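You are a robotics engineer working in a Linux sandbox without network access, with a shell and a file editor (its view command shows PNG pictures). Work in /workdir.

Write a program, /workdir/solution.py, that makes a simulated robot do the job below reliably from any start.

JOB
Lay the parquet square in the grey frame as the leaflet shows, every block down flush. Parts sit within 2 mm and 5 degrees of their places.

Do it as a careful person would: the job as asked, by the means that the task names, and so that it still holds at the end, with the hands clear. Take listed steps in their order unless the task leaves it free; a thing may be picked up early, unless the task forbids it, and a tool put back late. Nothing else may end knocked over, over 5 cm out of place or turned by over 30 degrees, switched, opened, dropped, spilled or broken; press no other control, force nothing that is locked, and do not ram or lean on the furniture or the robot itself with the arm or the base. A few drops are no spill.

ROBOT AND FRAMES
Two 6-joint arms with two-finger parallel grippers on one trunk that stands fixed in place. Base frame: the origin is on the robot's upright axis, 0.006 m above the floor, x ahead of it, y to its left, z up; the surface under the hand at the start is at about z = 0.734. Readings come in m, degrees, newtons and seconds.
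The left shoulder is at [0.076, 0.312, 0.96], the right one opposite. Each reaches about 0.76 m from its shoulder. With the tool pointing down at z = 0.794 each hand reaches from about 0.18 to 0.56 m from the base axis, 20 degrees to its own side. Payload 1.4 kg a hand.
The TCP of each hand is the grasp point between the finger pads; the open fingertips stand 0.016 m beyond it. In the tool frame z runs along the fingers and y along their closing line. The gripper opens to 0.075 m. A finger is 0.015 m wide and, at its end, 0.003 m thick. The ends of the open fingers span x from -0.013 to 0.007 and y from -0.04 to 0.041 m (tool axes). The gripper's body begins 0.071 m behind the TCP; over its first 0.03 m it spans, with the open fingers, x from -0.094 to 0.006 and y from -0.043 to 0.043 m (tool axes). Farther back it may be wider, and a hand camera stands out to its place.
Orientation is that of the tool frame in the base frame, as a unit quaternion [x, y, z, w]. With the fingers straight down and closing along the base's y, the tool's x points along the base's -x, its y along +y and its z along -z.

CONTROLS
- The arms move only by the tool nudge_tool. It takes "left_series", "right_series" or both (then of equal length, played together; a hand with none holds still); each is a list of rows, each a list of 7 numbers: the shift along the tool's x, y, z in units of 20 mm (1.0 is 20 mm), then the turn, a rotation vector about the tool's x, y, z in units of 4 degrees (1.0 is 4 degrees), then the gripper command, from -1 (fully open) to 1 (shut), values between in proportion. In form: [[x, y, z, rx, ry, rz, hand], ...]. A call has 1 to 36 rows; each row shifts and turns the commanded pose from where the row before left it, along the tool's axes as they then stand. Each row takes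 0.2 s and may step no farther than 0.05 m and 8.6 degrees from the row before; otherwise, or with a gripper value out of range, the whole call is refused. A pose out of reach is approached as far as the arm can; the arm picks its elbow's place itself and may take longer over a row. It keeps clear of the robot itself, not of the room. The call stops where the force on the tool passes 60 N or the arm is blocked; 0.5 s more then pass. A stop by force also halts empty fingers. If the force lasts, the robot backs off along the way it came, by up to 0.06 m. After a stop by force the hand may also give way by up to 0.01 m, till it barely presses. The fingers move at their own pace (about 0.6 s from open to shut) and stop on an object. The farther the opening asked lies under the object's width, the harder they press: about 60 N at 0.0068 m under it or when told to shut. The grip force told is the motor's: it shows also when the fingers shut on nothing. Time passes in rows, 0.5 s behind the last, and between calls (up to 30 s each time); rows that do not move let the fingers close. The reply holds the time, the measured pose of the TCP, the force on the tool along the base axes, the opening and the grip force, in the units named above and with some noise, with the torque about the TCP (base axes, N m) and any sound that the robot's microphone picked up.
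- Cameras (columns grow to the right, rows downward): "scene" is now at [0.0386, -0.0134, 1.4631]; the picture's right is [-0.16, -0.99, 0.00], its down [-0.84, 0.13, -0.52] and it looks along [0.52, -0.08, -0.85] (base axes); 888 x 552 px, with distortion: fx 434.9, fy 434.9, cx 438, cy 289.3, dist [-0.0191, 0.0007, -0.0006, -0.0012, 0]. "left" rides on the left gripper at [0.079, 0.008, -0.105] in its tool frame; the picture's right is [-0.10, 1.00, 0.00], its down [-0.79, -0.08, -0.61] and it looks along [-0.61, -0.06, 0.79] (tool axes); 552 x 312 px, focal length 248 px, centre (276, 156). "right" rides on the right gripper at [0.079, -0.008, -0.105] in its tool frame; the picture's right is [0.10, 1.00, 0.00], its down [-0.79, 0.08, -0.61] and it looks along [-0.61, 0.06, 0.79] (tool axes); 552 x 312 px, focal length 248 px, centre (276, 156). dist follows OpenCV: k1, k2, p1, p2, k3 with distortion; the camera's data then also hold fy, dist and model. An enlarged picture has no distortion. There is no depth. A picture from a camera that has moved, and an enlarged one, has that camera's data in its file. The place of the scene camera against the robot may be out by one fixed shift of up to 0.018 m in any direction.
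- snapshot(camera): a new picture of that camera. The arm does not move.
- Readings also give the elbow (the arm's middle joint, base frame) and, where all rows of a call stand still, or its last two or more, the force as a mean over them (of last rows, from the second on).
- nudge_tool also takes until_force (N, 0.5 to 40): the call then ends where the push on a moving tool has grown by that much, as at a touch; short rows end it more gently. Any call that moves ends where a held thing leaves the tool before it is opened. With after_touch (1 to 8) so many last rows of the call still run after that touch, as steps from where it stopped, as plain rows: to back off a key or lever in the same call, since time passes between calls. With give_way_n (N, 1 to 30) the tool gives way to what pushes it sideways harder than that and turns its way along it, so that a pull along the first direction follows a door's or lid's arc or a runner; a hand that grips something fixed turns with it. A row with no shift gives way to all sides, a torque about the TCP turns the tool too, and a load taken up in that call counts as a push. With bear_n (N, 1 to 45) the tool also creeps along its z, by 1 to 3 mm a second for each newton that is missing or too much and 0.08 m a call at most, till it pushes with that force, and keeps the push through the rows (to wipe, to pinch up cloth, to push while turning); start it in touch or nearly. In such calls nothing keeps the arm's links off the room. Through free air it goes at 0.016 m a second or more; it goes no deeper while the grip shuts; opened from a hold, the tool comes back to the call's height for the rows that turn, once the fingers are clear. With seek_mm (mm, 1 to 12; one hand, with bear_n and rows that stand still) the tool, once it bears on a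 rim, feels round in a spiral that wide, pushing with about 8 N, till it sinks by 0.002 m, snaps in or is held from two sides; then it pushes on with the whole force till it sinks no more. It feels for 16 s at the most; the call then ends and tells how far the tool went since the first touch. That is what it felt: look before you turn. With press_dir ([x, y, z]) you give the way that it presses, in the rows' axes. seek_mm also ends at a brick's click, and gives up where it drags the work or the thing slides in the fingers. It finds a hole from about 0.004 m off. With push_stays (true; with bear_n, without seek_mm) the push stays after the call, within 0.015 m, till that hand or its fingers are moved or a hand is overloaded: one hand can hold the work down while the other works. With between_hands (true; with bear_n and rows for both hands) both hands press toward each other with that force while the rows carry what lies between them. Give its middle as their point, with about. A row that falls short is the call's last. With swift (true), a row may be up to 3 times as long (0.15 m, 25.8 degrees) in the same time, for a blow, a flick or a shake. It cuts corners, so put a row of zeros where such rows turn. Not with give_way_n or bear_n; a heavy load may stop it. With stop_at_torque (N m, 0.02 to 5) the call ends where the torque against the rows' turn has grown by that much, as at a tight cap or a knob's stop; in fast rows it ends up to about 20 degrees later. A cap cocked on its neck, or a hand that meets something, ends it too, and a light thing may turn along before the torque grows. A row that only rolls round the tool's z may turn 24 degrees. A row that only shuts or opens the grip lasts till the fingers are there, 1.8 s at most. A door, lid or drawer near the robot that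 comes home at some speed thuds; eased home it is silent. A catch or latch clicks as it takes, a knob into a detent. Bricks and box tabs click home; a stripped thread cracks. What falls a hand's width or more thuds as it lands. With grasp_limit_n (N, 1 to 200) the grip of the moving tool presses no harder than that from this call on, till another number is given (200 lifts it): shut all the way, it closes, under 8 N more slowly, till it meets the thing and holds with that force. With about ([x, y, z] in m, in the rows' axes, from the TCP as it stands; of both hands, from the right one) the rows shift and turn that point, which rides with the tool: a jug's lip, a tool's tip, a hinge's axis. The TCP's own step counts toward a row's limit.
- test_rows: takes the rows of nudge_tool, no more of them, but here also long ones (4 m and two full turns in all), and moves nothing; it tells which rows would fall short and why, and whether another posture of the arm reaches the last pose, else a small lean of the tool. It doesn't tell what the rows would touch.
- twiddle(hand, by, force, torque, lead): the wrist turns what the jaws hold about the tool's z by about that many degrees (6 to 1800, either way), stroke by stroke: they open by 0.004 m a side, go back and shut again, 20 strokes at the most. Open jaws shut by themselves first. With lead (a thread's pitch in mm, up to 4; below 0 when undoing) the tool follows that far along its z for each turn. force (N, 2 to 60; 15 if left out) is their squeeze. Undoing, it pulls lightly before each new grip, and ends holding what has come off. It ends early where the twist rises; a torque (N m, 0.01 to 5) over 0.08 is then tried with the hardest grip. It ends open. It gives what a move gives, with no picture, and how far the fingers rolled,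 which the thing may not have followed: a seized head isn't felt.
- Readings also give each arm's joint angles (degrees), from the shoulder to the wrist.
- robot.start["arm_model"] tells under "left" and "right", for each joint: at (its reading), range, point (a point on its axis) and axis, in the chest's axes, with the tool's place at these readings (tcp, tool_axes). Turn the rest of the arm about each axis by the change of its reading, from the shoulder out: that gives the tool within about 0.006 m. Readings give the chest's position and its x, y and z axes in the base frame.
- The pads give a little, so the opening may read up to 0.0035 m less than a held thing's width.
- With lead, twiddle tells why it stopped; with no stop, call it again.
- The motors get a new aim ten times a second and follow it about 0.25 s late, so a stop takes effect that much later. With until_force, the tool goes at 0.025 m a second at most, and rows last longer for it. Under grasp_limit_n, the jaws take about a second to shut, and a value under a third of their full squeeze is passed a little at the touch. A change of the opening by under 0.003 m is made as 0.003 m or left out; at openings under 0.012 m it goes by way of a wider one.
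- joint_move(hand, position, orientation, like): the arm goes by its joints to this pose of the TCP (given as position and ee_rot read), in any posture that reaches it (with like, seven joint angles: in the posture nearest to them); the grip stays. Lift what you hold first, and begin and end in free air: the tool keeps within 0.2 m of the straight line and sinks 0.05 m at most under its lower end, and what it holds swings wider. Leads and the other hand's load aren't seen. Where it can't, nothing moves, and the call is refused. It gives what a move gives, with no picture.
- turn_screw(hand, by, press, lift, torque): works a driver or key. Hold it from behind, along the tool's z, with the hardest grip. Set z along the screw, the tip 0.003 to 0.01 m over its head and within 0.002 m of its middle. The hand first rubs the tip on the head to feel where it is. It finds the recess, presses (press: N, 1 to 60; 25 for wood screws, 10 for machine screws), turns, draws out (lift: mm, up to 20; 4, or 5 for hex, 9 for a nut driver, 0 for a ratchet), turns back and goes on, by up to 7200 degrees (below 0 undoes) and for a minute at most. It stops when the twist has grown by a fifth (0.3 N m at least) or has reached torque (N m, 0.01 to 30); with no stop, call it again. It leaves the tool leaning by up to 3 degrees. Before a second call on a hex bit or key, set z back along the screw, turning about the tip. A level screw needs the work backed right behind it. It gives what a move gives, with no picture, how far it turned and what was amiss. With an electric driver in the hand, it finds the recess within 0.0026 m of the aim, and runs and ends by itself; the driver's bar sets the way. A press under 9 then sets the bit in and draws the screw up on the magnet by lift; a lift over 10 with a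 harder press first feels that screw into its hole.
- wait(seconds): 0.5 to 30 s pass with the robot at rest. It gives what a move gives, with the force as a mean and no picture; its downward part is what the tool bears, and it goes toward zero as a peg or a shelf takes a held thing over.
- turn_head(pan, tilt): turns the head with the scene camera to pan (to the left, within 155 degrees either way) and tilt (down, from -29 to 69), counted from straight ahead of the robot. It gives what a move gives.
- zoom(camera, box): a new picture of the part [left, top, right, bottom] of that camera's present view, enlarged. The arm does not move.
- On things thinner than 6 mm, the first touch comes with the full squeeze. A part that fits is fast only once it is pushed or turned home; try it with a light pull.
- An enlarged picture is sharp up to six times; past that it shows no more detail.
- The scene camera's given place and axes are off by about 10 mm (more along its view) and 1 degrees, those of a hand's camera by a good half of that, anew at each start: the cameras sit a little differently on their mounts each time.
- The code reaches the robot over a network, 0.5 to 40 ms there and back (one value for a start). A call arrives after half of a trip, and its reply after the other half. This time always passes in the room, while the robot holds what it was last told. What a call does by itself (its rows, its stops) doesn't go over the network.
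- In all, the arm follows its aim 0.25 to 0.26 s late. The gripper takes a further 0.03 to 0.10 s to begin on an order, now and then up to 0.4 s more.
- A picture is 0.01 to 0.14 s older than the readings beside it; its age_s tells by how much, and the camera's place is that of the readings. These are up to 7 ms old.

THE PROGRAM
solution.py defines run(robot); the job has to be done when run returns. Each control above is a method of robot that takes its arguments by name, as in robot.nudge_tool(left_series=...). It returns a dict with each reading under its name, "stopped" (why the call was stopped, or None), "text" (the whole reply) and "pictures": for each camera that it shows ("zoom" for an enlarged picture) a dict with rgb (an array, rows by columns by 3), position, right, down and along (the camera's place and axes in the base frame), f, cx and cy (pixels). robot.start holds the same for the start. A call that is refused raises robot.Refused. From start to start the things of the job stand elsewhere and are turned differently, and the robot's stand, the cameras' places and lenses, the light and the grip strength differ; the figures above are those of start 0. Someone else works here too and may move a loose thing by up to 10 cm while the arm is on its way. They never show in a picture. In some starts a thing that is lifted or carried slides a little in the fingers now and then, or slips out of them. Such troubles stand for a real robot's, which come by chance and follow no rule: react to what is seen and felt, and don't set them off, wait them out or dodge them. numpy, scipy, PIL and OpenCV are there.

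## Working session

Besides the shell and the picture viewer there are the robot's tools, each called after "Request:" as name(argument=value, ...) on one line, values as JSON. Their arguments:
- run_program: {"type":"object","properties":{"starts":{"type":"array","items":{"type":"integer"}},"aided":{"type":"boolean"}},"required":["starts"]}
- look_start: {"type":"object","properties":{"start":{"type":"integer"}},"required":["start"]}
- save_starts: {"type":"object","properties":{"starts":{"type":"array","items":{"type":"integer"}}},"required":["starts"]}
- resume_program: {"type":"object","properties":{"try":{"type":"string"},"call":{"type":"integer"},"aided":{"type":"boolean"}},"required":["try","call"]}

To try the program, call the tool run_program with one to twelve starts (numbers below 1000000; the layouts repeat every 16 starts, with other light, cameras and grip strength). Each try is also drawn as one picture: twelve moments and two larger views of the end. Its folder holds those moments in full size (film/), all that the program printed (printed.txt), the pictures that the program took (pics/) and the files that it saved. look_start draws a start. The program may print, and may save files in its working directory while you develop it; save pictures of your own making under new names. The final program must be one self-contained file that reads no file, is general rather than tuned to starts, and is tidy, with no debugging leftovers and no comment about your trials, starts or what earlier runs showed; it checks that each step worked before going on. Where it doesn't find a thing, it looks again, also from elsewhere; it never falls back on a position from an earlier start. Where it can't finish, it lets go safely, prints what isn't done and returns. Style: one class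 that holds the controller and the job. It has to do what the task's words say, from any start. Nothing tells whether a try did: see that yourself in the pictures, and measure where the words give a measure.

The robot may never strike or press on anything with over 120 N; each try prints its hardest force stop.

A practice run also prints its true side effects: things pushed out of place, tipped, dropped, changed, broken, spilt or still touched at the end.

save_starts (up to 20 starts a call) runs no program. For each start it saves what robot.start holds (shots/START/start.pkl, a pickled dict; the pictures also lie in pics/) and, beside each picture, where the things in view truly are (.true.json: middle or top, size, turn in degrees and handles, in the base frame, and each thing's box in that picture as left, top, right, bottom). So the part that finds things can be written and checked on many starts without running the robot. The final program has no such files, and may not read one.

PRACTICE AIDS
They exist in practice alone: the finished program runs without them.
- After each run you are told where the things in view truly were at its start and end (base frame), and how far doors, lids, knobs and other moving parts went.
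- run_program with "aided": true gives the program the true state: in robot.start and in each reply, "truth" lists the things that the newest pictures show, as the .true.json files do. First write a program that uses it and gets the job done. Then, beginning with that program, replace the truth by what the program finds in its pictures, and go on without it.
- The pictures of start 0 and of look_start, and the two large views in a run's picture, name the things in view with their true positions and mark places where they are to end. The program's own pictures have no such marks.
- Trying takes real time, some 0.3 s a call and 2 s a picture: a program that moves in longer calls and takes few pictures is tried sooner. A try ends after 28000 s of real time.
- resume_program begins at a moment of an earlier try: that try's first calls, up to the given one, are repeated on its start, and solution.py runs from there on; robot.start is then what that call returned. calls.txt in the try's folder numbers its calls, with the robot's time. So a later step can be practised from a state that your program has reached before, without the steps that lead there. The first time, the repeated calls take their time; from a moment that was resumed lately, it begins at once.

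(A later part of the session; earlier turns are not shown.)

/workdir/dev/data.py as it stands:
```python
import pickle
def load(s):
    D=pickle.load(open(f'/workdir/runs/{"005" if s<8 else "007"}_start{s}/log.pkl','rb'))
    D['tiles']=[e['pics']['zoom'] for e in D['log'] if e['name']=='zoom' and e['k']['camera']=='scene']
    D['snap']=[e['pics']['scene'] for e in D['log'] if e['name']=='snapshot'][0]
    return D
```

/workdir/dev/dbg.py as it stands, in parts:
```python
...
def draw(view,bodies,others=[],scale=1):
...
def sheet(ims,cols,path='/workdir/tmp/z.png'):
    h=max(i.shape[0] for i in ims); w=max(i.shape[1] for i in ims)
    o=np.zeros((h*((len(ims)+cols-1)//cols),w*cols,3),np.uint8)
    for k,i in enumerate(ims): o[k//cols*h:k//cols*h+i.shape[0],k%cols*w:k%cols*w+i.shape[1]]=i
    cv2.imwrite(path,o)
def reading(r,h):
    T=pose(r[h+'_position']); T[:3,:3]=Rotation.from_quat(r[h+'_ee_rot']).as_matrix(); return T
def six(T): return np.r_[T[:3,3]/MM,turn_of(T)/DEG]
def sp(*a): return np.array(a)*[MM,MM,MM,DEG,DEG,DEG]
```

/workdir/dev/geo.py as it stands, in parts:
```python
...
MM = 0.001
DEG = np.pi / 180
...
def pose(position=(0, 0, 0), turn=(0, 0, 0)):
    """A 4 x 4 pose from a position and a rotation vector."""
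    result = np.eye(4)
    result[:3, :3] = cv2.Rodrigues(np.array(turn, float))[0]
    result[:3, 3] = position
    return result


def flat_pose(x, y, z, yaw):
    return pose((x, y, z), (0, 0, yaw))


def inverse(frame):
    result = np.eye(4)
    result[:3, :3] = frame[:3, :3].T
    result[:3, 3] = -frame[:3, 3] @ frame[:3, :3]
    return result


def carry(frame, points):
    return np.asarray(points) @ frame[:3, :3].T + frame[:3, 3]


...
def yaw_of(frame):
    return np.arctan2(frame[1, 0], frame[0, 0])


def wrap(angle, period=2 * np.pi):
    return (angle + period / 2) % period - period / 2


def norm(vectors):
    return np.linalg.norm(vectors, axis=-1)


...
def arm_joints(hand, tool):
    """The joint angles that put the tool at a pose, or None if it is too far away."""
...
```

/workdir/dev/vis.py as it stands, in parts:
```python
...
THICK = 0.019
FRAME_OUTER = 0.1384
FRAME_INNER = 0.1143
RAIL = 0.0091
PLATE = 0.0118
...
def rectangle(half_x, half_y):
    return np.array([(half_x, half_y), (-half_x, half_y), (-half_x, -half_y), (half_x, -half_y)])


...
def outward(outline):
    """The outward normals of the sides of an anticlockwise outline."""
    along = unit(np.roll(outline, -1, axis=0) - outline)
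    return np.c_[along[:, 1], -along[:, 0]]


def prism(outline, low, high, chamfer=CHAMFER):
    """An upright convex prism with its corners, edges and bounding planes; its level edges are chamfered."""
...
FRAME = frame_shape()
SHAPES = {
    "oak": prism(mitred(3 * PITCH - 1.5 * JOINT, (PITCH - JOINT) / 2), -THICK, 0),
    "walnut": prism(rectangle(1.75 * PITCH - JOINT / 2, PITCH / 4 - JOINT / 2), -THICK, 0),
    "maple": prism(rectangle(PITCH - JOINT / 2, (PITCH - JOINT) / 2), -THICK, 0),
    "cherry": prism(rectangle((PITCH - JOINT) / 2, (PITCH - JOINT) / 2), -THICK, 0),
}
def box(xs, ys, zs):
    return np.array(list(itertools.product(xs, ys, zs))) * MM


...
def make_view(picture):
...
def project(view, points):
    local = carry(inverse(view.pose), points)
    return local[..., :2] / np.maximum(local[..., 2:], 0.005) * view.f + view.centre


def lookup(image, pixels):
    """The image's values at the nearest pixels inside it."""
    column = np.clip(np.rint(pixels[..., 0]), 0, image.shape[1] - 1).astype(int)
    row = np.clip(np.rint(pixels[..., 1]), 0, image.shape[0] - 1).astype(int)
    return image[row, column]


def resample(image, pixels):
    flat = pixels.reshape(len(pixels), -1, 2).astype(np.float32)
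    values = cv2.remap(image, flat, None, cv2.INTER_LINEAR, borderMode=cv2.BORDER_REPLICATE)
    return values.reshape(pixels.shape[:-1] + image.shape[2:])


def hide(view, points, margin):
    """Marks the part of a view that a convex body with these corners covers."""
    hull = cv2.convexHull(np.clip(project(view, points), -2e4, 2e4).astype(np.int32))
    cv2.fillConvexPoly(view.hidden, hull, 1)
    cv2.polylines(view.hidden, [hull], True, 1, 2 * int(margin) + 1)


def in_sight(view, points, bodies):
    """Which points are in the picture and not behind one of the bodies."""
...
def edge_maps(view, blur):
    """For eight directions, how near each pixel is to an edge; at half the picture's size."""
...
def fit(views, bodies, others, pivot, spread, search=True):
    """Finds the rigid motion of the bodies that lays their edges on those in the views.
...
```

```bash
cd /workdir && cat > tmp/j3.py <<'E'
import sys; sys.path.insert(0,'dev')
from dbg import *
for f in ('runs/008_start3','runs/006_start3'):
    L=pickle.load(open(f+'/log.pkl','rb'))['log']; h='right'; n=0
    for i,e in enumerate(L):
        if e['name']=='nudge_tool':
            n+=1
            if n<6 or (f[7]=='6' and n%5==0):
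                R=reading(e['r'],h); C=e['cmd'][h]
                print(i,e['tag'],list(e['k'])[0][:4],six(C)[:3],(R-C)[:3,3]/MM,(arm_joints(h,R)-arm_joints(h,C))/DEG)
E
python3 tmp/j3.py; head -c 1500 runs/008_start3/calls.txt
```

```text
0 None left [ 298.2 -257.2 1000.7] [0. 0. 0.] [0. 0. 0. 0. 0. 0.]
1 None righ [ 420. -150.  860.] [-2.6 -1.1  4.2] [-0.19 -0.45 -0.13  1.   -0.52 -0.53]
2 pre righ [ 420. -150.  860.] [0.5 0.  3.6] [-0.23 -0.91  0.59 -0.49 -0.56 -0.34]
3 stair righ [ 419.78 -149.59  859.75] [ 0.42 -0.31  2.85] [-0.32 -0.9   0.76 -0.66 -0.7  -0.43]
4 stair righ [ 419.56 -149.18  859.51] [ 0.64 -0.62  3.09] [-0.42 -0.88  0.68 -0.6  -0.84 -0.53]
0 None left [ 298.2 -257.2 1000.7] [0. 0. 0.] [0. 0. 0. 0. 0. 0.]
1 None righ [  38.11 -550.23  977.24] [1.69 3.33 2.46] [ 0.4  -0.7   0.21  0.56  0.25  0.5 ]
21 None righ [360. -50. 880.] [-4.6 -1.6  4.1] [-0.06 -0.74  0.41  0.85 -0.66 -0.17]
22 None righ [360. -50. 880.] [-4.1 -1.1  3.9] [-0.02 -0.66  0.31  0.78 -0.59 -0.13]
25 None righ [360. -50. 880.] [-4.1 -0.8  3.8] [ 0.02 -0.62  0.25  0.78 -0.59 -0.1 ]
41 None righ [360. -50. 880.] [ 0.4 -0.8  2. ] [-0.27 -0.65  0.52 -0.39 -0.24  0.4 ]
61 None righ [360. -50. 880.] [2.  0.1 1.9] [-0.4  -0.39 -0.28  0.49 -0.56 -0.26]
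74 None righ [ 305.1  -250.17  865.24] [-1.4  -0.03 -1.24] [ 0.41  0.47 -0.24  0.43  0.71  0.73]
84 None righ [ 433.92 -186.66  833.11] [-2.72 -0.84  0.89] [ 0.23 -0.88  1.14 -0.63  0.66  0.5 ]
94 None righ [ 423.92 -186.66  833.11] [-0.02  0.36  0.19] [ 0.24 -0.32  0.47 -0.62  0.51  0.48]
104 None righ [ 327.05 -171.92  872.78] [ 2.55  0.52 -3.28] [ 0.36  0.94 -0.53 -0.34  0.68 -0.17]
114 None righ [ 436.39 -160.62  856.76] [-5.99  1.02  1.74] [ 0.13 -0.81  0.83  0.53 -0.83 -0.56]
124 None righ [ 482.3  -244.3   883.36] [-0.8   2.1   2.94] [ 0.14 -0.93  0.94 -0.71 -0.39  0.33]
134 None righ [ 472.3  -244.3   883.36] [-1.1   2.8   2.14] [ 0.27 -0.9   1.01 -0.83 -0.32  0.47]
144 None righ [ 361.98 -176.73  882.96] [-1.68 -0.77 -3.86] [ 0.32  0.85 -0.14  0.33  0.57 -0.34]
154 None righ [426.48 -53.49 832.61] [0.02 1.19 2.19] [-0.16 -0.86  0.82 -0.82 -0.66  0.49]
164 None righ [ 330.07 -185.07  879.62] [ 3.83  1.67 -2.02] [-0.22  0.88 -0.31 -0.86 -0.46 -0.24]
172 dither0 righ [ 425.42 -169.89  852.48] [-3.42 -1.31 -4.38] [ 0.23 -0.03  1.1  -0.73  0.66  0.37]
177 dither0 righ [ 424.17 -164.37  860.06] [-4.47 -1.23 -8.16] [ 0.21  0.52  1.15 -0.79  0.41  0.28]
182 dither0.6 righ [ 419.55 -152.48  857.47] [-4.25 -1.12 -1.07] [ 0.07 -0.58  1.06 -0.25 -0.01  0.08]
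187 dither1.2 righ [ 425.   -153.06  862.18] [-3.   -1.84 -5.08] [-0.04  0.24  0.81 -0.43  0.13  0.08]
192 dither1.2 righ [ 424.89 -152.29  866.56] [-2.39 -0.51 -5.76] [ 0.07  0.48  0.63 -0.51  0.04  0.09]
1 3.3 s nudge_tool
2 5.7 s nudge_tool
3 7.2 s nudge_tool
4 7.9 s nudge_tool
5 8.7 s nudge_tool
6 9.4 s nudge_tool
7 10.1 s nudge_tool
8 10.8 s nudge_tool
9 11.6 s nudge_tool
10 12.3 s nudge_tool
11 13.2 s nudge_tool
12 14.0 s nudge_tool
13 14.7 s nudge_tool
14 15.4 s nudge_tool
15 16.1 s nudge_tool
16 16.9 s nudge_tool
17 17.6 s nudge_tool
18 18.3 s nudge_tool
19 19.1 s nudge_tool
20 19.8 s nudge_tool
21 20.5 s nudge_tool
22 21.2 s nudge_tool
23 22.2 s nudge_tool
24 22.9 s nudge_tool
25 23.6 s nudge_tool
26 24.4 s nudge_tool
27 25.1 s nudge_tool
28 25.8 s nudge_tool
29 26.6 s nudge_tool
30 27.3 s nudge_tool
31 28.0 s nudge_tool
32 28.7 s nudge_tool
33 29.5 s nudge_tool
34 30.2 s nudge_tool
35 30.9 s nudge_tool
36 31.7 s nudge_tool
37 32.4 s nudge_tool
38 33.1 s nudge_tool
39 33.9 s nudge_tool
40 34.6 s nudge_tool
41 35.3 s nudge_tool
42 36.0 s nudge_tool
43 36.8 s nudge_tool
44 37.5 s nudge_tool
45 38.2 s nudge_tool
46 39.0 s nudge_tool
47 39.7 s nudge_tool
48 40.4 s nudge_tool
49 41.1 s nudge_tool
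50 41.9 s nudge_tool
51 42.6 s nudge_tool
52 43.3 s nudge_tool
53 44.0 s nudge_tool
54 44.8 s nudge_tool
55 45.5 s nudge_tool
56 46.2 s nudge_tool
57 47.0 s nudge_tool
58 47.7 s nudge_tool
59 48.4 s nudge_tool
60 49.2 s nudge_tool
61 49.9 s nudge_tool
62 50.6 s nudge_tool
63 51.3 s nudge_tool
64 52.1 s nudge_tool
65 52.8 s nudge_tool
66 53.5 s nudge_tool
67 54.3 s nudge_tool
68 55.0 s nudge_tool
69 56.5 s nudge_tool
70 57.2 s nudge_tool
71 58.0 s nudge_tool
72 58.7 s nudge_tool
73 
```

```bash
cd /workdir
cat > dev/find.py <<'E'
from vis import *

CELL = 0.002


def plan_edges(views, low, high, z, blur):
    """Maps of the edges that the views show on a level plane, for eight directions, indexed by y and x."""
    xs, ys = (low[k] + (np.arange(2 * int((high[k] - low[k]) / CELL)) - 0.5) * CELL / 2 for k in (0, 1))
    points = np.dstack(np.meshgrid(xs, ys) + [np.full((len(ys), len(xs)), z)]) if False else np.stack(np.meshgrid(xs, ys, [z]), axis=-1)[:, :, 0]
    maps = np.zeros((8, len(ys) // 2, len(xs) // 2), np.float32)
    for view in views:
        rows, columns = np.nonzero(lookup(view.hidden, project(view, points[::8, ::8])) == 0)
        if len(rows) < 20:
            continue
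        top, left = 4 * max(rows.min() - 1, 0), 4 * max(columns.min() - 1, 0)
        pixels = project(view, points[2 * top:8 * rows.max() + 8, 2 * left:8 * columns.max() + 8])
        part = edge_maps(Record(image=resample(view.image, pixels), hidden=lookup(view.hidden, pixels), maps={}), blur)
        window = maps[:, top:top + part.shape[1], left:left + part.shape[2]]
        np.maximum(window, part, out=window)
    return maps


def proposals(maps, low, z, outlines, period, count):
    """The level poses at which the outlines best match the maps of edges."""
    reach = max(norm(outline).max() for outline in outlines)
    pad = int(reach / CELL) + 2
    height, width = maps.shape[1:]
    padded = np.pad(maps, ((0, 0), (pad, pad), (pad, pad)))
    best, best_yaw = np.zeros((2, height, width), np.float32)
    for yaw in np.linspace(0, period, int(period * reach / (2 * CELL)) + 1, endpoint=False):
        score = 0
        for outline in outlines:
            corners = outline @ flat_pose(0, 0, 0, yaw)[:2, :2].T
            for first, last, normal in zip(corners, np.roll(corners, -1, axis=0), outward(corners)):
                layer = padded[int(np.rint(np.arctan2(normal[1], normal[0]) * 8 / np.pi)) % 8]
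                shares = np.linspace(0.15, 0.85, int(np.clip(norm(last - first) / 0.012, 2, 5)))
                cells = np.rint((first + shares[:, None] * (last - first)) / CELL).astype(int) + pad
                score = score + np.sqrt(sum(layer[y:y + height, x:x + width] for x, y in cells) / len(cells))
        best_yaw[score > best] = yaw
        best = np.maximum(best, score)
    rows, columns = np.nonzero(best == cv2.dilate(best, np.ones((9, 9), np.uint8)))
    return [flat_pose(low[0] + columns[k] * CELL, low[1] + rows[k] * CELL, z, best_yaw[rows[k], columns[k]])
            for k in np.argsort(-best[rows, columns])[:count]]


def spread_of(shift, lift, lean, turn):
    """Expected errors of a nearly level pose, from millimetres and degrees."""
    return np.array([shift * MM, shift * MM, lift * MM, lean * DEG, lean * DEG, turn * DEG])


def face_colours(views, body, others, grow):
    """Log colours on a body's top face, or around it where the outline is grown."""
    outline = body.shape.outline
    ring = np.concatenate([np.linspace(a + grow * n, b + grow * n, 12)[2:-2] for a, b, n in zip(outline, np.roll(outline, -1, axis=0), outward(outline))])
    points = carry(body.pose, np.c_[ring, np.zeros(len(ring))])
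    view = max(views, key=lambda view: in_sight(view, points, others).sum())
    return np.log(resample(view.image, project(view, points[in_sight(view, points, others)])[:, None])[:, 0] + 8)
E
cat > tmp/k.py <<'E'
import sys,time; sys.path.insert(0,'dev')
from dbg import *
from find import *
from data import load
out={}
for s in range(16):
    D=load(s); vs=[make_view(p) for p in D['tiles']]; t=time.time()
    low,high=np.array([.15,-.5]),np.array([.8,.45])
    maps=plan_edges(vs,low,high,.762,8)
    R=[]
    for P in proposals(maps,low,.762-RAIL,[rectangle(FRAME_OUTER,FRAME_OUTER),rectangle(FRAME_INNER,FRAME_INNER)],np.pi/2,3):
        P=flat_pose(*P[:3,3],wrap(yaw_of(P),np.pi/2))
        r=fit(vs,[Record(shape=FRAME,pose=P)],[],P,spread_of(8,12,1,1.5)); R.append((r.support,r.motion@P,r))
    su,F,r=max(R,key=lambda a:a[0]); r=fit(vs,[Record(shape=FRAME,pose=F)],[],F,spread_of(8,12,1,1.5),False); F=r.motion@F
    print(s,np.array([a[0] for a in R]),six(F),r.error/sp(1,1,1,1,1,1),round(time.time()-t,1)); out[s]=F
pickle.dump(out,open('tmp/frames.pkl','wb'))
E
python3 tmp/k.py
```

```text
0 [0.99 0.99 0.54] [536.85 -52.61 734.03   0.77   0.01  -4.94] [0.11 0.04 0.17 0.06 0.03 0.03] 0.7
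1 [0.95 0.73 0.95] [ 512.9  -180.89  722.78    1.19    0.76   -5.9 ] [0.1  0.04 0.15 0.04 0.02 0.02] 0.7
2 [1. 1. 1.] [460.57 144.79 755.26   0.3    0.    13.46] [0.09 0.03 0.15 0.06 0.03 0.02] 0.6
3 [1. 1. 1.] [ 427.5  -161.6   744.45    0.77   -0.35   -7.75] [0.08 0.03 0.15 0.05 0.03 0.02] 0.6
4 [0.99 0.99 0.59] [522.99 -57.11 739.84   0.65  -0.2    2.18] [0.12 0.04 0.19 0.06 0.03 0.03] 0.6
5 [1. 1. 1.] [ 473.24 -128.29  762.46    0.6    -0.56   -4.81] [0.08 0.03 0.14 0.05 0.03 0.02] 0.6
6 [0.96 0.96 0.35] [ 430.52 -168.87  735.64    0.05   -0.65   -5.82] [0.09 0.04 0.17 0.06 0.04 0.02] 0.6
7 [0.99 0.99 0.99] [484.67 -82.01 755.04  -0.45   0.32  12.28] [0.14 0.08 0.25 0.06 0.04 0.03] 0.6
8 [1. 1. 1.] [467.21  32.14 750.13  -0.44   0.08  11.9 ] [0.11 0.04 0.18 0.07 0.04 0.03] 0.5
9 [0.99 0.99 0.45] [409.92  45.78 735.27  -0.27   0.7    2.41] [0.09 0.04 0.18 0.07 0.04 0.02] 0.6
10 [1. 1. 1.] [424.6   54.08 751.91  -0.06   0.3   14.76] [0.08 0.04 0.16 0.07 0.04 0.03] 0.6
11 [1. 1. 1.] [542.89 -81.32 747.86   1.11   0.17  -1.03] [0.14 0.05 0.2  0.06 0.03 0.03] 0.5
12 [0.95 0.59 0.38] [ 401.39 -106.86  789.36    0.83   -0.18   -8.04] [0.06 0.03 0.12 0.05 0.03 0.02] 0.6
13 [1. 1. 1.] [472.59  15.26 757.36   0.32  -0.18  -3.13] [0.12 0.04 0.2  0.08 0.04 0.03] 0.5
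14 [0.96 0.96 0.96] [418.12 -21.59 761.02   0.51   0.98  10.57] [0.08 0.04 0.17 0.06 0.04 0.02] 0.6
15 [0.99 0.99 0.99] [529.27 -55.37 767.97   0.28   0.35   1.21] [0.1  0.04 0.15 0.05 0.03 0.02] 0.6
```

```bash
cd /workdir && cat > tmp/k2.py <<'E'
import sys,time; sys.path.insert(0,'dev')
from dbg import *
from find import *
from data import load
FR=pickle.load(open('tmp/frames.pkl','rb')); out=[]
PER=dict(oak=2*np.pi,walnut=np.pi,maple=np.pi,cherry=np.pi/2)
for s in range(16):
    D=load(s); vs=[make_view(p) for p in D['tiles']]; t=time.time()
    F=FR[s]; G=flat_pose(*F[:3,3],yaw_of(F))
    for v in vs: v.pose=G@inverse(F)@v.pose
    frame=Record(shape=FRAME,pose=G); z=G[2,3]-PLATE+THICK
    low,high=np.array([.12,G[1,3]-.6]),np.array([.85,G[1,3]+.75])
    maps=plan_edges(vs,low,high,z,4); C=[]
    for k,sh in SHAPES.items():
        for n,P in enumerate(proposals(maps,low,z,[sh.outline],PER[k],25)):
            r=fit(vs,[Record(shape=sh,pose=P)],[frame],P,spread_of(4,.5,.1,3))
            if r.support>.4:
                B=Record(shape=sh,pose=r.motion@P)
                C.append(Record(s=s,kind=k,n=n,pose=B.pose,support=r.support,count=r.count,edge=r.edge,borne=r.borne,contrast=r.contrast,inner=face_colours(vs,B,[],-.005),outer=face_colours(vs,B,[],.016)))
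    # align with truth
    tr=[t_ for t_ in D['truth'] if t_['name'].split()[0] in SHAPES]; A=np.eye(4)
    for it,lim in enumerate((.04,.015,.004)):
        pr=[]
        for t_ in tr:
            c=[c for c in C if c.kind==t_['name'].split()[0] and norm((A@c.pose)[:2,3]-t_['centre'][:2])<lim]
            if c: pr.append((max(c,key=lambda c:c.support-.001*c.n),t_))
        a=np.array([c.pose[:2,3] for c,_ in pr]); b=np.array([t_['centre'][:2] for _,t_ in pr])
        o=optimize.least_squares(lambda x:(carry(flat_pose(x[0],x[1],0,x[2]),np.c_[a,a[:,0]])[:,:2]-b).ravel()/MM,np.zeros(3),loss='soft_l1',x_scale=.01); A=flat_pose(*o.x[:2],0,o.x[2])
    for c in C: c.true=any(c.kind==d.kind and norm((c.pose-d.pose)[:2,3])<.002 and abs(wrap(yaw_of(c.pose)-yaw_of(d.pose),PER[c.kind]))<.05 for d,_ in pr); c.best=any(c is d for d,_ in pr)
    print(s,len(pr),len(tr),'res %.1f %.1f'%(o.fun.std(),abs(o.fun).max()),'minsup %.2f'%min(c.support for c,_ in pr),'rank',[max([c.n for c,_ in pr if c.kind==k],default=-1) for k in SHAPES],'false',[round(float(max([c.support for c in C if c.kind==k and not c.true],default=0)),2) for k in SHAPES],round(time.time()-t,1))
    out+=C
pickle.dump(out,open('tmp/cands.pkl','wb'))
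E
python3 tmp/k2.py
```

```text
0 13 13 res 0.3 0.5 minsup 0.88 rank [3, 11, 7, 0] false [0.55, 0.75, 0.63, 0.86] 3.5
1 13 13 res 0.3 0.5 minsup 0.86 rank [3, 8, 3, 0] false [0.8, 0.83, 0.86, 1.0] 3.7
2 13 13 res 0.3 0.6 minsup 0.93 rank [3, 24, 6, 0] false [0.5, 0.68, 0.84, 0.85] 3.4
3 13 13 res 0.3 0.5 minsup 0.95 rank [3, 11, 3, 0] false [0.47, 0.82, 0.73, 0.83] 3.5
4 13 13 res 0.3 0.6 minsup 0.83 rank [3, 9, 3, 0] false [0.59, 0.89, 0.83, 0.79] 3.4
5 13 13 res 0.3 0.6 minsup 0.96 rank [3, 21, 3, 0] false [0.76, 0.68, 0.68, 0.83] 3.8
6 13 13 res 0.4 1.2 minsup 0.92 rank [3, 9, 6, 0] false [0.68, 0.69, 0.9, 0.86] 3.6
7 10 13 res 0.3 0.5 minsup 0.97 rank [3, 21, 3, 0] false [0.73, 0.78, 0.68, 0.86] 3.4
8 12 13 res 0.4 0.8 minsup 0.97 rank [3, 11, 6, 0] false [0.59, 0.69, 0.8, 0.84] 3.3
9 13 13 res 0.3 0.6 minsup 0.93 rank [3, 15, 4, 0] false [0.61, 0.72, 1.0, 0.89] 3.5
10 13 13 res 0.3 0.9 minsup 0.85 rank [3, 16, 6, 0] false [0.86, 0.71, 0.8, 0.83] 3.4
11 13 13 res 0.5 0.8 minsup 0.95 rank [3, 8, 3, 0] false [0.49, 0.83, 0.8, 0.83] 3.2
12 13 13 res 0.3 0.6 minsup 0.83 rank [3, 11, 7, 0] false [0.55, 0.69, 0.68, 0.85] 3.5
13 13 13 res 0.2 0.4 minsup 0.95 rank [3, 6, 4, 0] false [0.61, 0.62, 0.84, 0.85] 3.1
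14 10 13 res 0.2 0.5 minsup 0.86 rank [3, 9, 3, 9] false [0.63, 0.74, 0.71, 0.81] 3.2
15 13 13 res 0.5 1.0 minsup 0.89 rank [3, 16, 3, 0] false [0.68, 0.93, 0.81, 0.87] 3.5
```

```bash
cd /workdir && cat > tmp/l.py <<'E'
import sys,json,glob; sys.path.insert(0,'dev')
from dbg import *
from data import load
FR=pickle.load(open('tmp/frames.pkl','rb'))
for s in range(16):
    T=[t for t in load(s)['truth'] if t['name'].split()[0] not in SHAPES]
    F=FR[s]; G=inverse(flat_pose(*F[:2,3],0,yaw_of(F)))
    print(s,round(yaw_of(F)/DEG),[(t['name'][:7],np.rint(carry(G,t['centre'])[:2]/MM).astype(int).tolist(),t['yaw'] if 'leaf' in t['name'] else '') for t in T])
print([t for t in T if 'leaf' in t['name']])
sheet([load(s)['snap']['rgb'][...,::-1] for s in (7,14,11,2)],2)
E
python3 tmp/l.py
```

```text
0 -5 []
1 -6 [('strippe', [-172, 760], '')]
2 13 [('blue tr', [-49, 730], '')]
3 -8 [('strippe', [-162, 771], '')]
4 2 [('strippe', [-170, 768], '')]
5 -5 [('strippe', [-176, 779], '')]
6 -6 [('strippe', [-159, 781], '')]
7 12 [('strippe', [-153, 823], ''), ('blue tr', [-23, 753], '')]
8 12 [('strippe', [-153, 799], ''), ('blue tr', [-22, 729], '')]
9 2 [('strippe', [-162, 789], '')]
10 15 [('blue tr', [-25, 723], '')]
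11 -1 [('strippe', [-165, 777], '')]
12 -8 [('strippe', [-140, 778], '')]
13 -3 []
14 11 [('blue tr', [-34, 710], '')]
15 1 [('strippe', [-176, 788], '')]
[]
```

View /workdir/tmp/z.png

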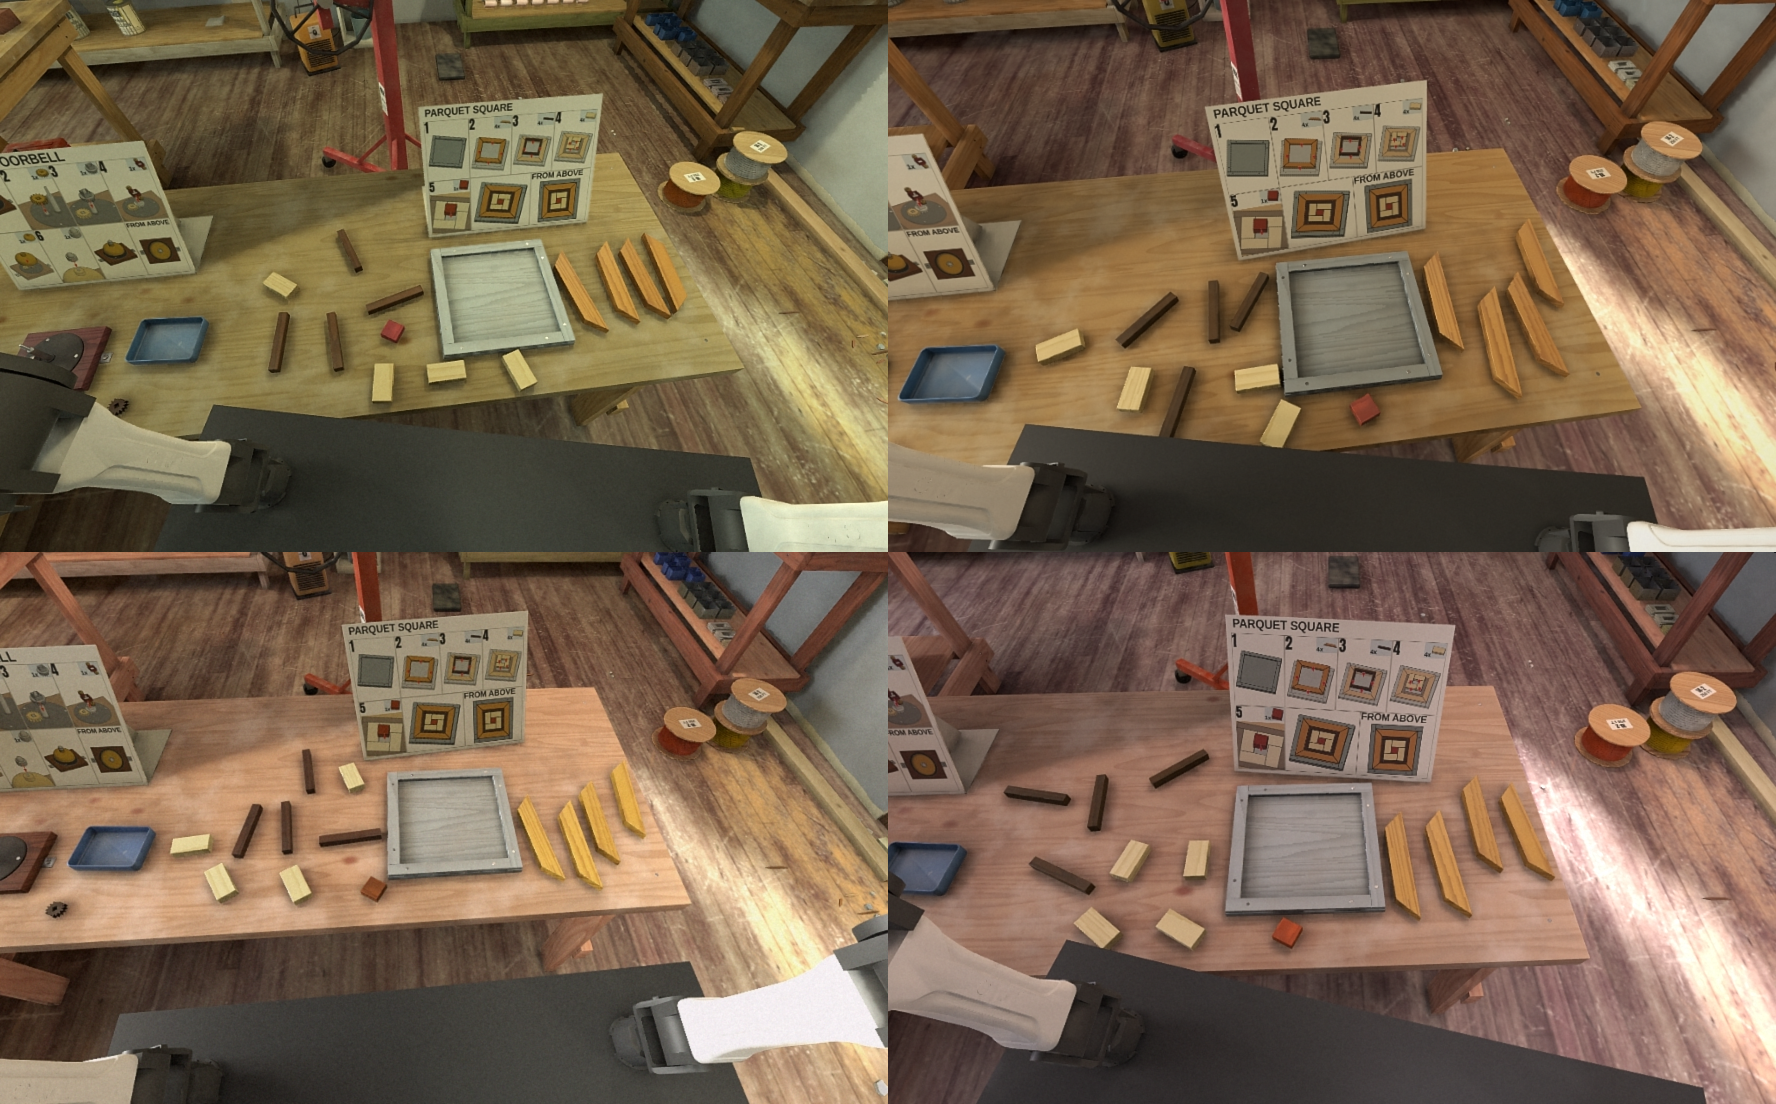

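```bash
cd /workdir && ls runs/007_start14/film | head -20; python3 -c "
import cv2
im=cv2.imread('runs/007_start14/film.png'); print(im.shape)"
```

```text
00_0s.png
01_0s.png
02_8s.png
03_8s.png
04_8s.png
05_17s.png
06_17s.png
07_18s.png
08_18s.png
09_18s.png
10_18s.png
11_18s.png
(1000, 1280, 3)
```

View /workdir/runs/007_start14/film.png

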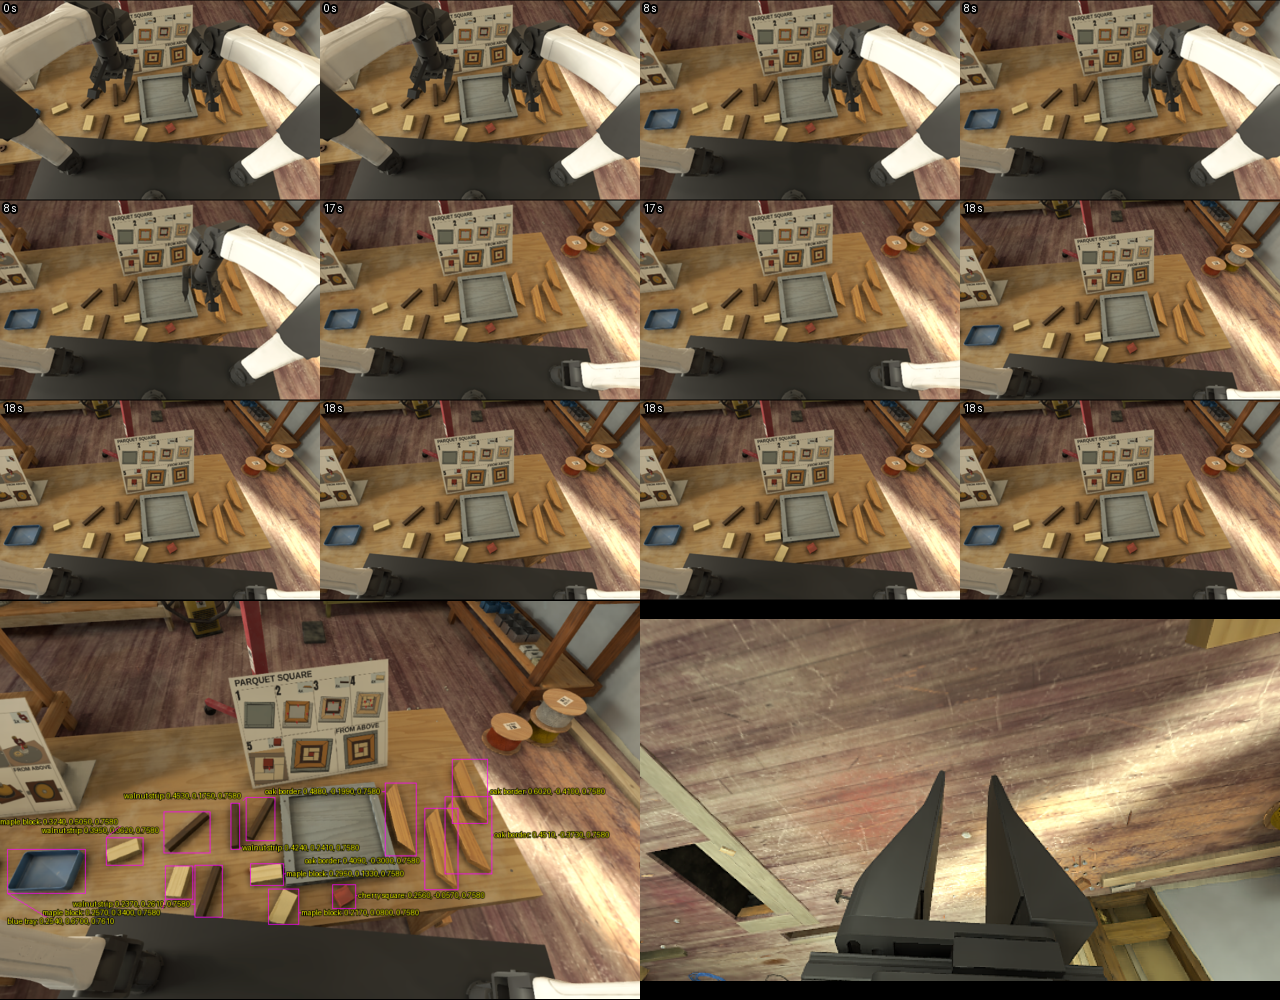

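```bash
cd /workdir && cat >> dev/data.py <<'E'
import cv2,numpy as np
def wide(D):
    p=dict(D['snap']); K=np.array([[p['f'],0,p['cx']-.5],[0,p.get('fy',p['f']),p['cy']-.5],[0,0,1]]); p['rgb']=cv2.undistort(p['rgb'],K,np.array(p['dist'])); return p
E
cat > tmp/l2.py <<'E'
import sys; sys.path.insert(0,'dev')
from dbg import *
from find import *
from data import *
FR=pickle.load(open('tmp/frames.pkl','rb')); C=pickle.load(open('tmp/cands.pkl','rb')); ims=[]; out={}
for s in range(16):
    D=load(s); v=make_view(wide(D)); F=FR[s]; G=flat_pose(*F[:3,3],yaw_of(F))
    tr=[t for t in D['truth'] if t['name'].split()[0] in SHAPES]; cs=[c for c in C if c.s==s and c.best]
    a=np.array([c.pose[:3,3] for c in cs]); b=np.array([min([t['centre'] for t in tr if c.kind in t['name']],key=lambda p:norm(c.pose[:2,3]-p[:2])) for c in cs])
    o=optimize.least_squares(lambda x:(carry(flat_pose(*x),a)-b-UP*THICK/2).ravel()/MM,np.zeros(4),loss='cauchy',x_scale=.01); A=flat_pose(*o.x); out[s]=A
    p0=v.pose; v.pose=A@G@inverse(F)@v.pose; G=A@G
    T=Record(shape=prism(rectangle(.15,.37),-.012,0,0),pose=pose((0.0,0,.895))); T.shape.edges=T.shape.edges[:4]; T.shape.bevels=T.shape.bevels[:4]
    hide(v,box((-100,115),(-900,900),(895,)),0)
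    r=fit([v],[T],[],T.pose,spread_of(10,20,.01,.01)); T.pose=r.motion@T.pose
    B=Record(shape=prism(rectangle(.14,.21),-.002,0,0),pose=G@pose((.21,0,-PLATE),(0,-70*DEG,0))@pose((.14,0,0))); B.shape.edges=B.shape.edges[:4]; B.shape.bevels=B.shape.bevels[:4]
    piv=G@pose((.21,0,-PLATE))
    for sd in (sp(30,30,1,.01,4,5),sp(8,8,8,.01,4,2)):
        r2=fit([v],[B],[],piv,sd); B.pose=r2.motion@B.pose; piv=r2.motion@piv
    print(s,six(inverse(p0)@v.pose).round(1),six(T.pose)[:3].round(),round(r.support,2),six(inverse(G)@piv).round(1),round(r2.support,2))
    ims.append(draw(v,[T,B],scale=.5))
pickle.dump(out,open('tmp/align.pkl','wb'))
sheet(ims,4)
E
python3 tmp/l2.py
```

```text
0 [ -5.7   4.5 -16.6   0.    0.6  -0.5] [ -3. -13. 929.] 0.98 [213.8 -75.1   9.3  -0.7   8.1  11.9] 0.83
1 [ 14.8  12.2 -20.5   0.9   1.1  -0.3] [ -6. -17. 935.] 1.0 [233.1 -27.9  12.2   0.4   9.2   3. ] 0.84
2 [-5.7 -1.7 -1.9 -0.  -0.4 -1.1] [  5.  -1. 896.] 0.95 [182.2 -58.9  10.6   0.    9.2  -6.7] 0.84
3 [ 11.8 -19.8  -7.2  -0.3   0.3  -0.9] [ -3.  -3. 948.] 1.0 [243.5  75.4  12.3   0.6   9.5   5.7] 0.84
4 [  6.3  11.5 -17.1  -0.2   1.2   0.8] [  4.  -3. 895.] 0.94 [239.6 -76.8   6.6   0.2   6.1  -3.4] 0.89
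5 [ 7.4 -0.3  7.4 -0.6  0.1 -1. ] [ -4.  -2. 945.] 1.0 [194.4 -55.6  10.6   0.1   9.1   1.3] 0.85
6 [  5.  -16.2  -6.6  -0.6   0.3   0.3] [ -1. -14. 931.] 0.95 [184.2 -85.8  11.2   0.1   9.2   2.4] 0.84
7 [-28.4  -5.   -1.6   0.3  -0.4   0.3] [ -5.   5. 945.] 1.0 [232.3 -72.7  -2.7   0.    0.9   0.4] 0.83
8 [ -4.9 -12.3  -1.3   0.1  -0.4   0.2] [ -3.   2. 945.] 0.98 [215.5 118.3  -2.1   0.4   1.3   9.3] 0.71
9 [ 5.1 -1.  -8.1  0.7 -0.3 -0.2] [ -2.  13. 929.] 0.92 [250.1 -55.5  -4.6  -0.   -2.1  -1.9] 0.63
10 [-2.8 -6.9  5.2  0.3 -0.2 -0.2] [ -4.   2. 945.] 0.98 [216.2   5.9  -1.3   0.    1.5  -2.3] 0.71
11 [-1.4  0.5 -4.4  0.3  0.9 -0.6] [ -5.  -1. 944.] 1.0 [232.3  -9.2   8.    0.1   7.5   6.7] 0.83
12 [ 1.1 -1.9 36.7 -0.2  0.9 -0.1] [  1. -14. 925.] 0.96 [ 259.6 -118.3  -11.8    0.5    0.8    9.3] 0.69
13 [ 2.5 10.9  6.9 -0.2 -0.3 -1.1] [ 33.  16. 917.] 0.33 [265.5 102.5   0.6  -0.1   4.1  -6. ] 0.74
14 [ 8.   2.8  7.3  1.  -0.1 -1.1] [ -5.  -0. 944.] 0.95 [194.1   9.1  13.3   0.7   9.    7.8] 0.82
15 [ 2.9  9.9 11.4  0.3 -0.3 -1. ] [ -5.   1. 942.] 1.0 [240.5  32.2  -0.2  -0.2   2.9   6. ] 0.69
```

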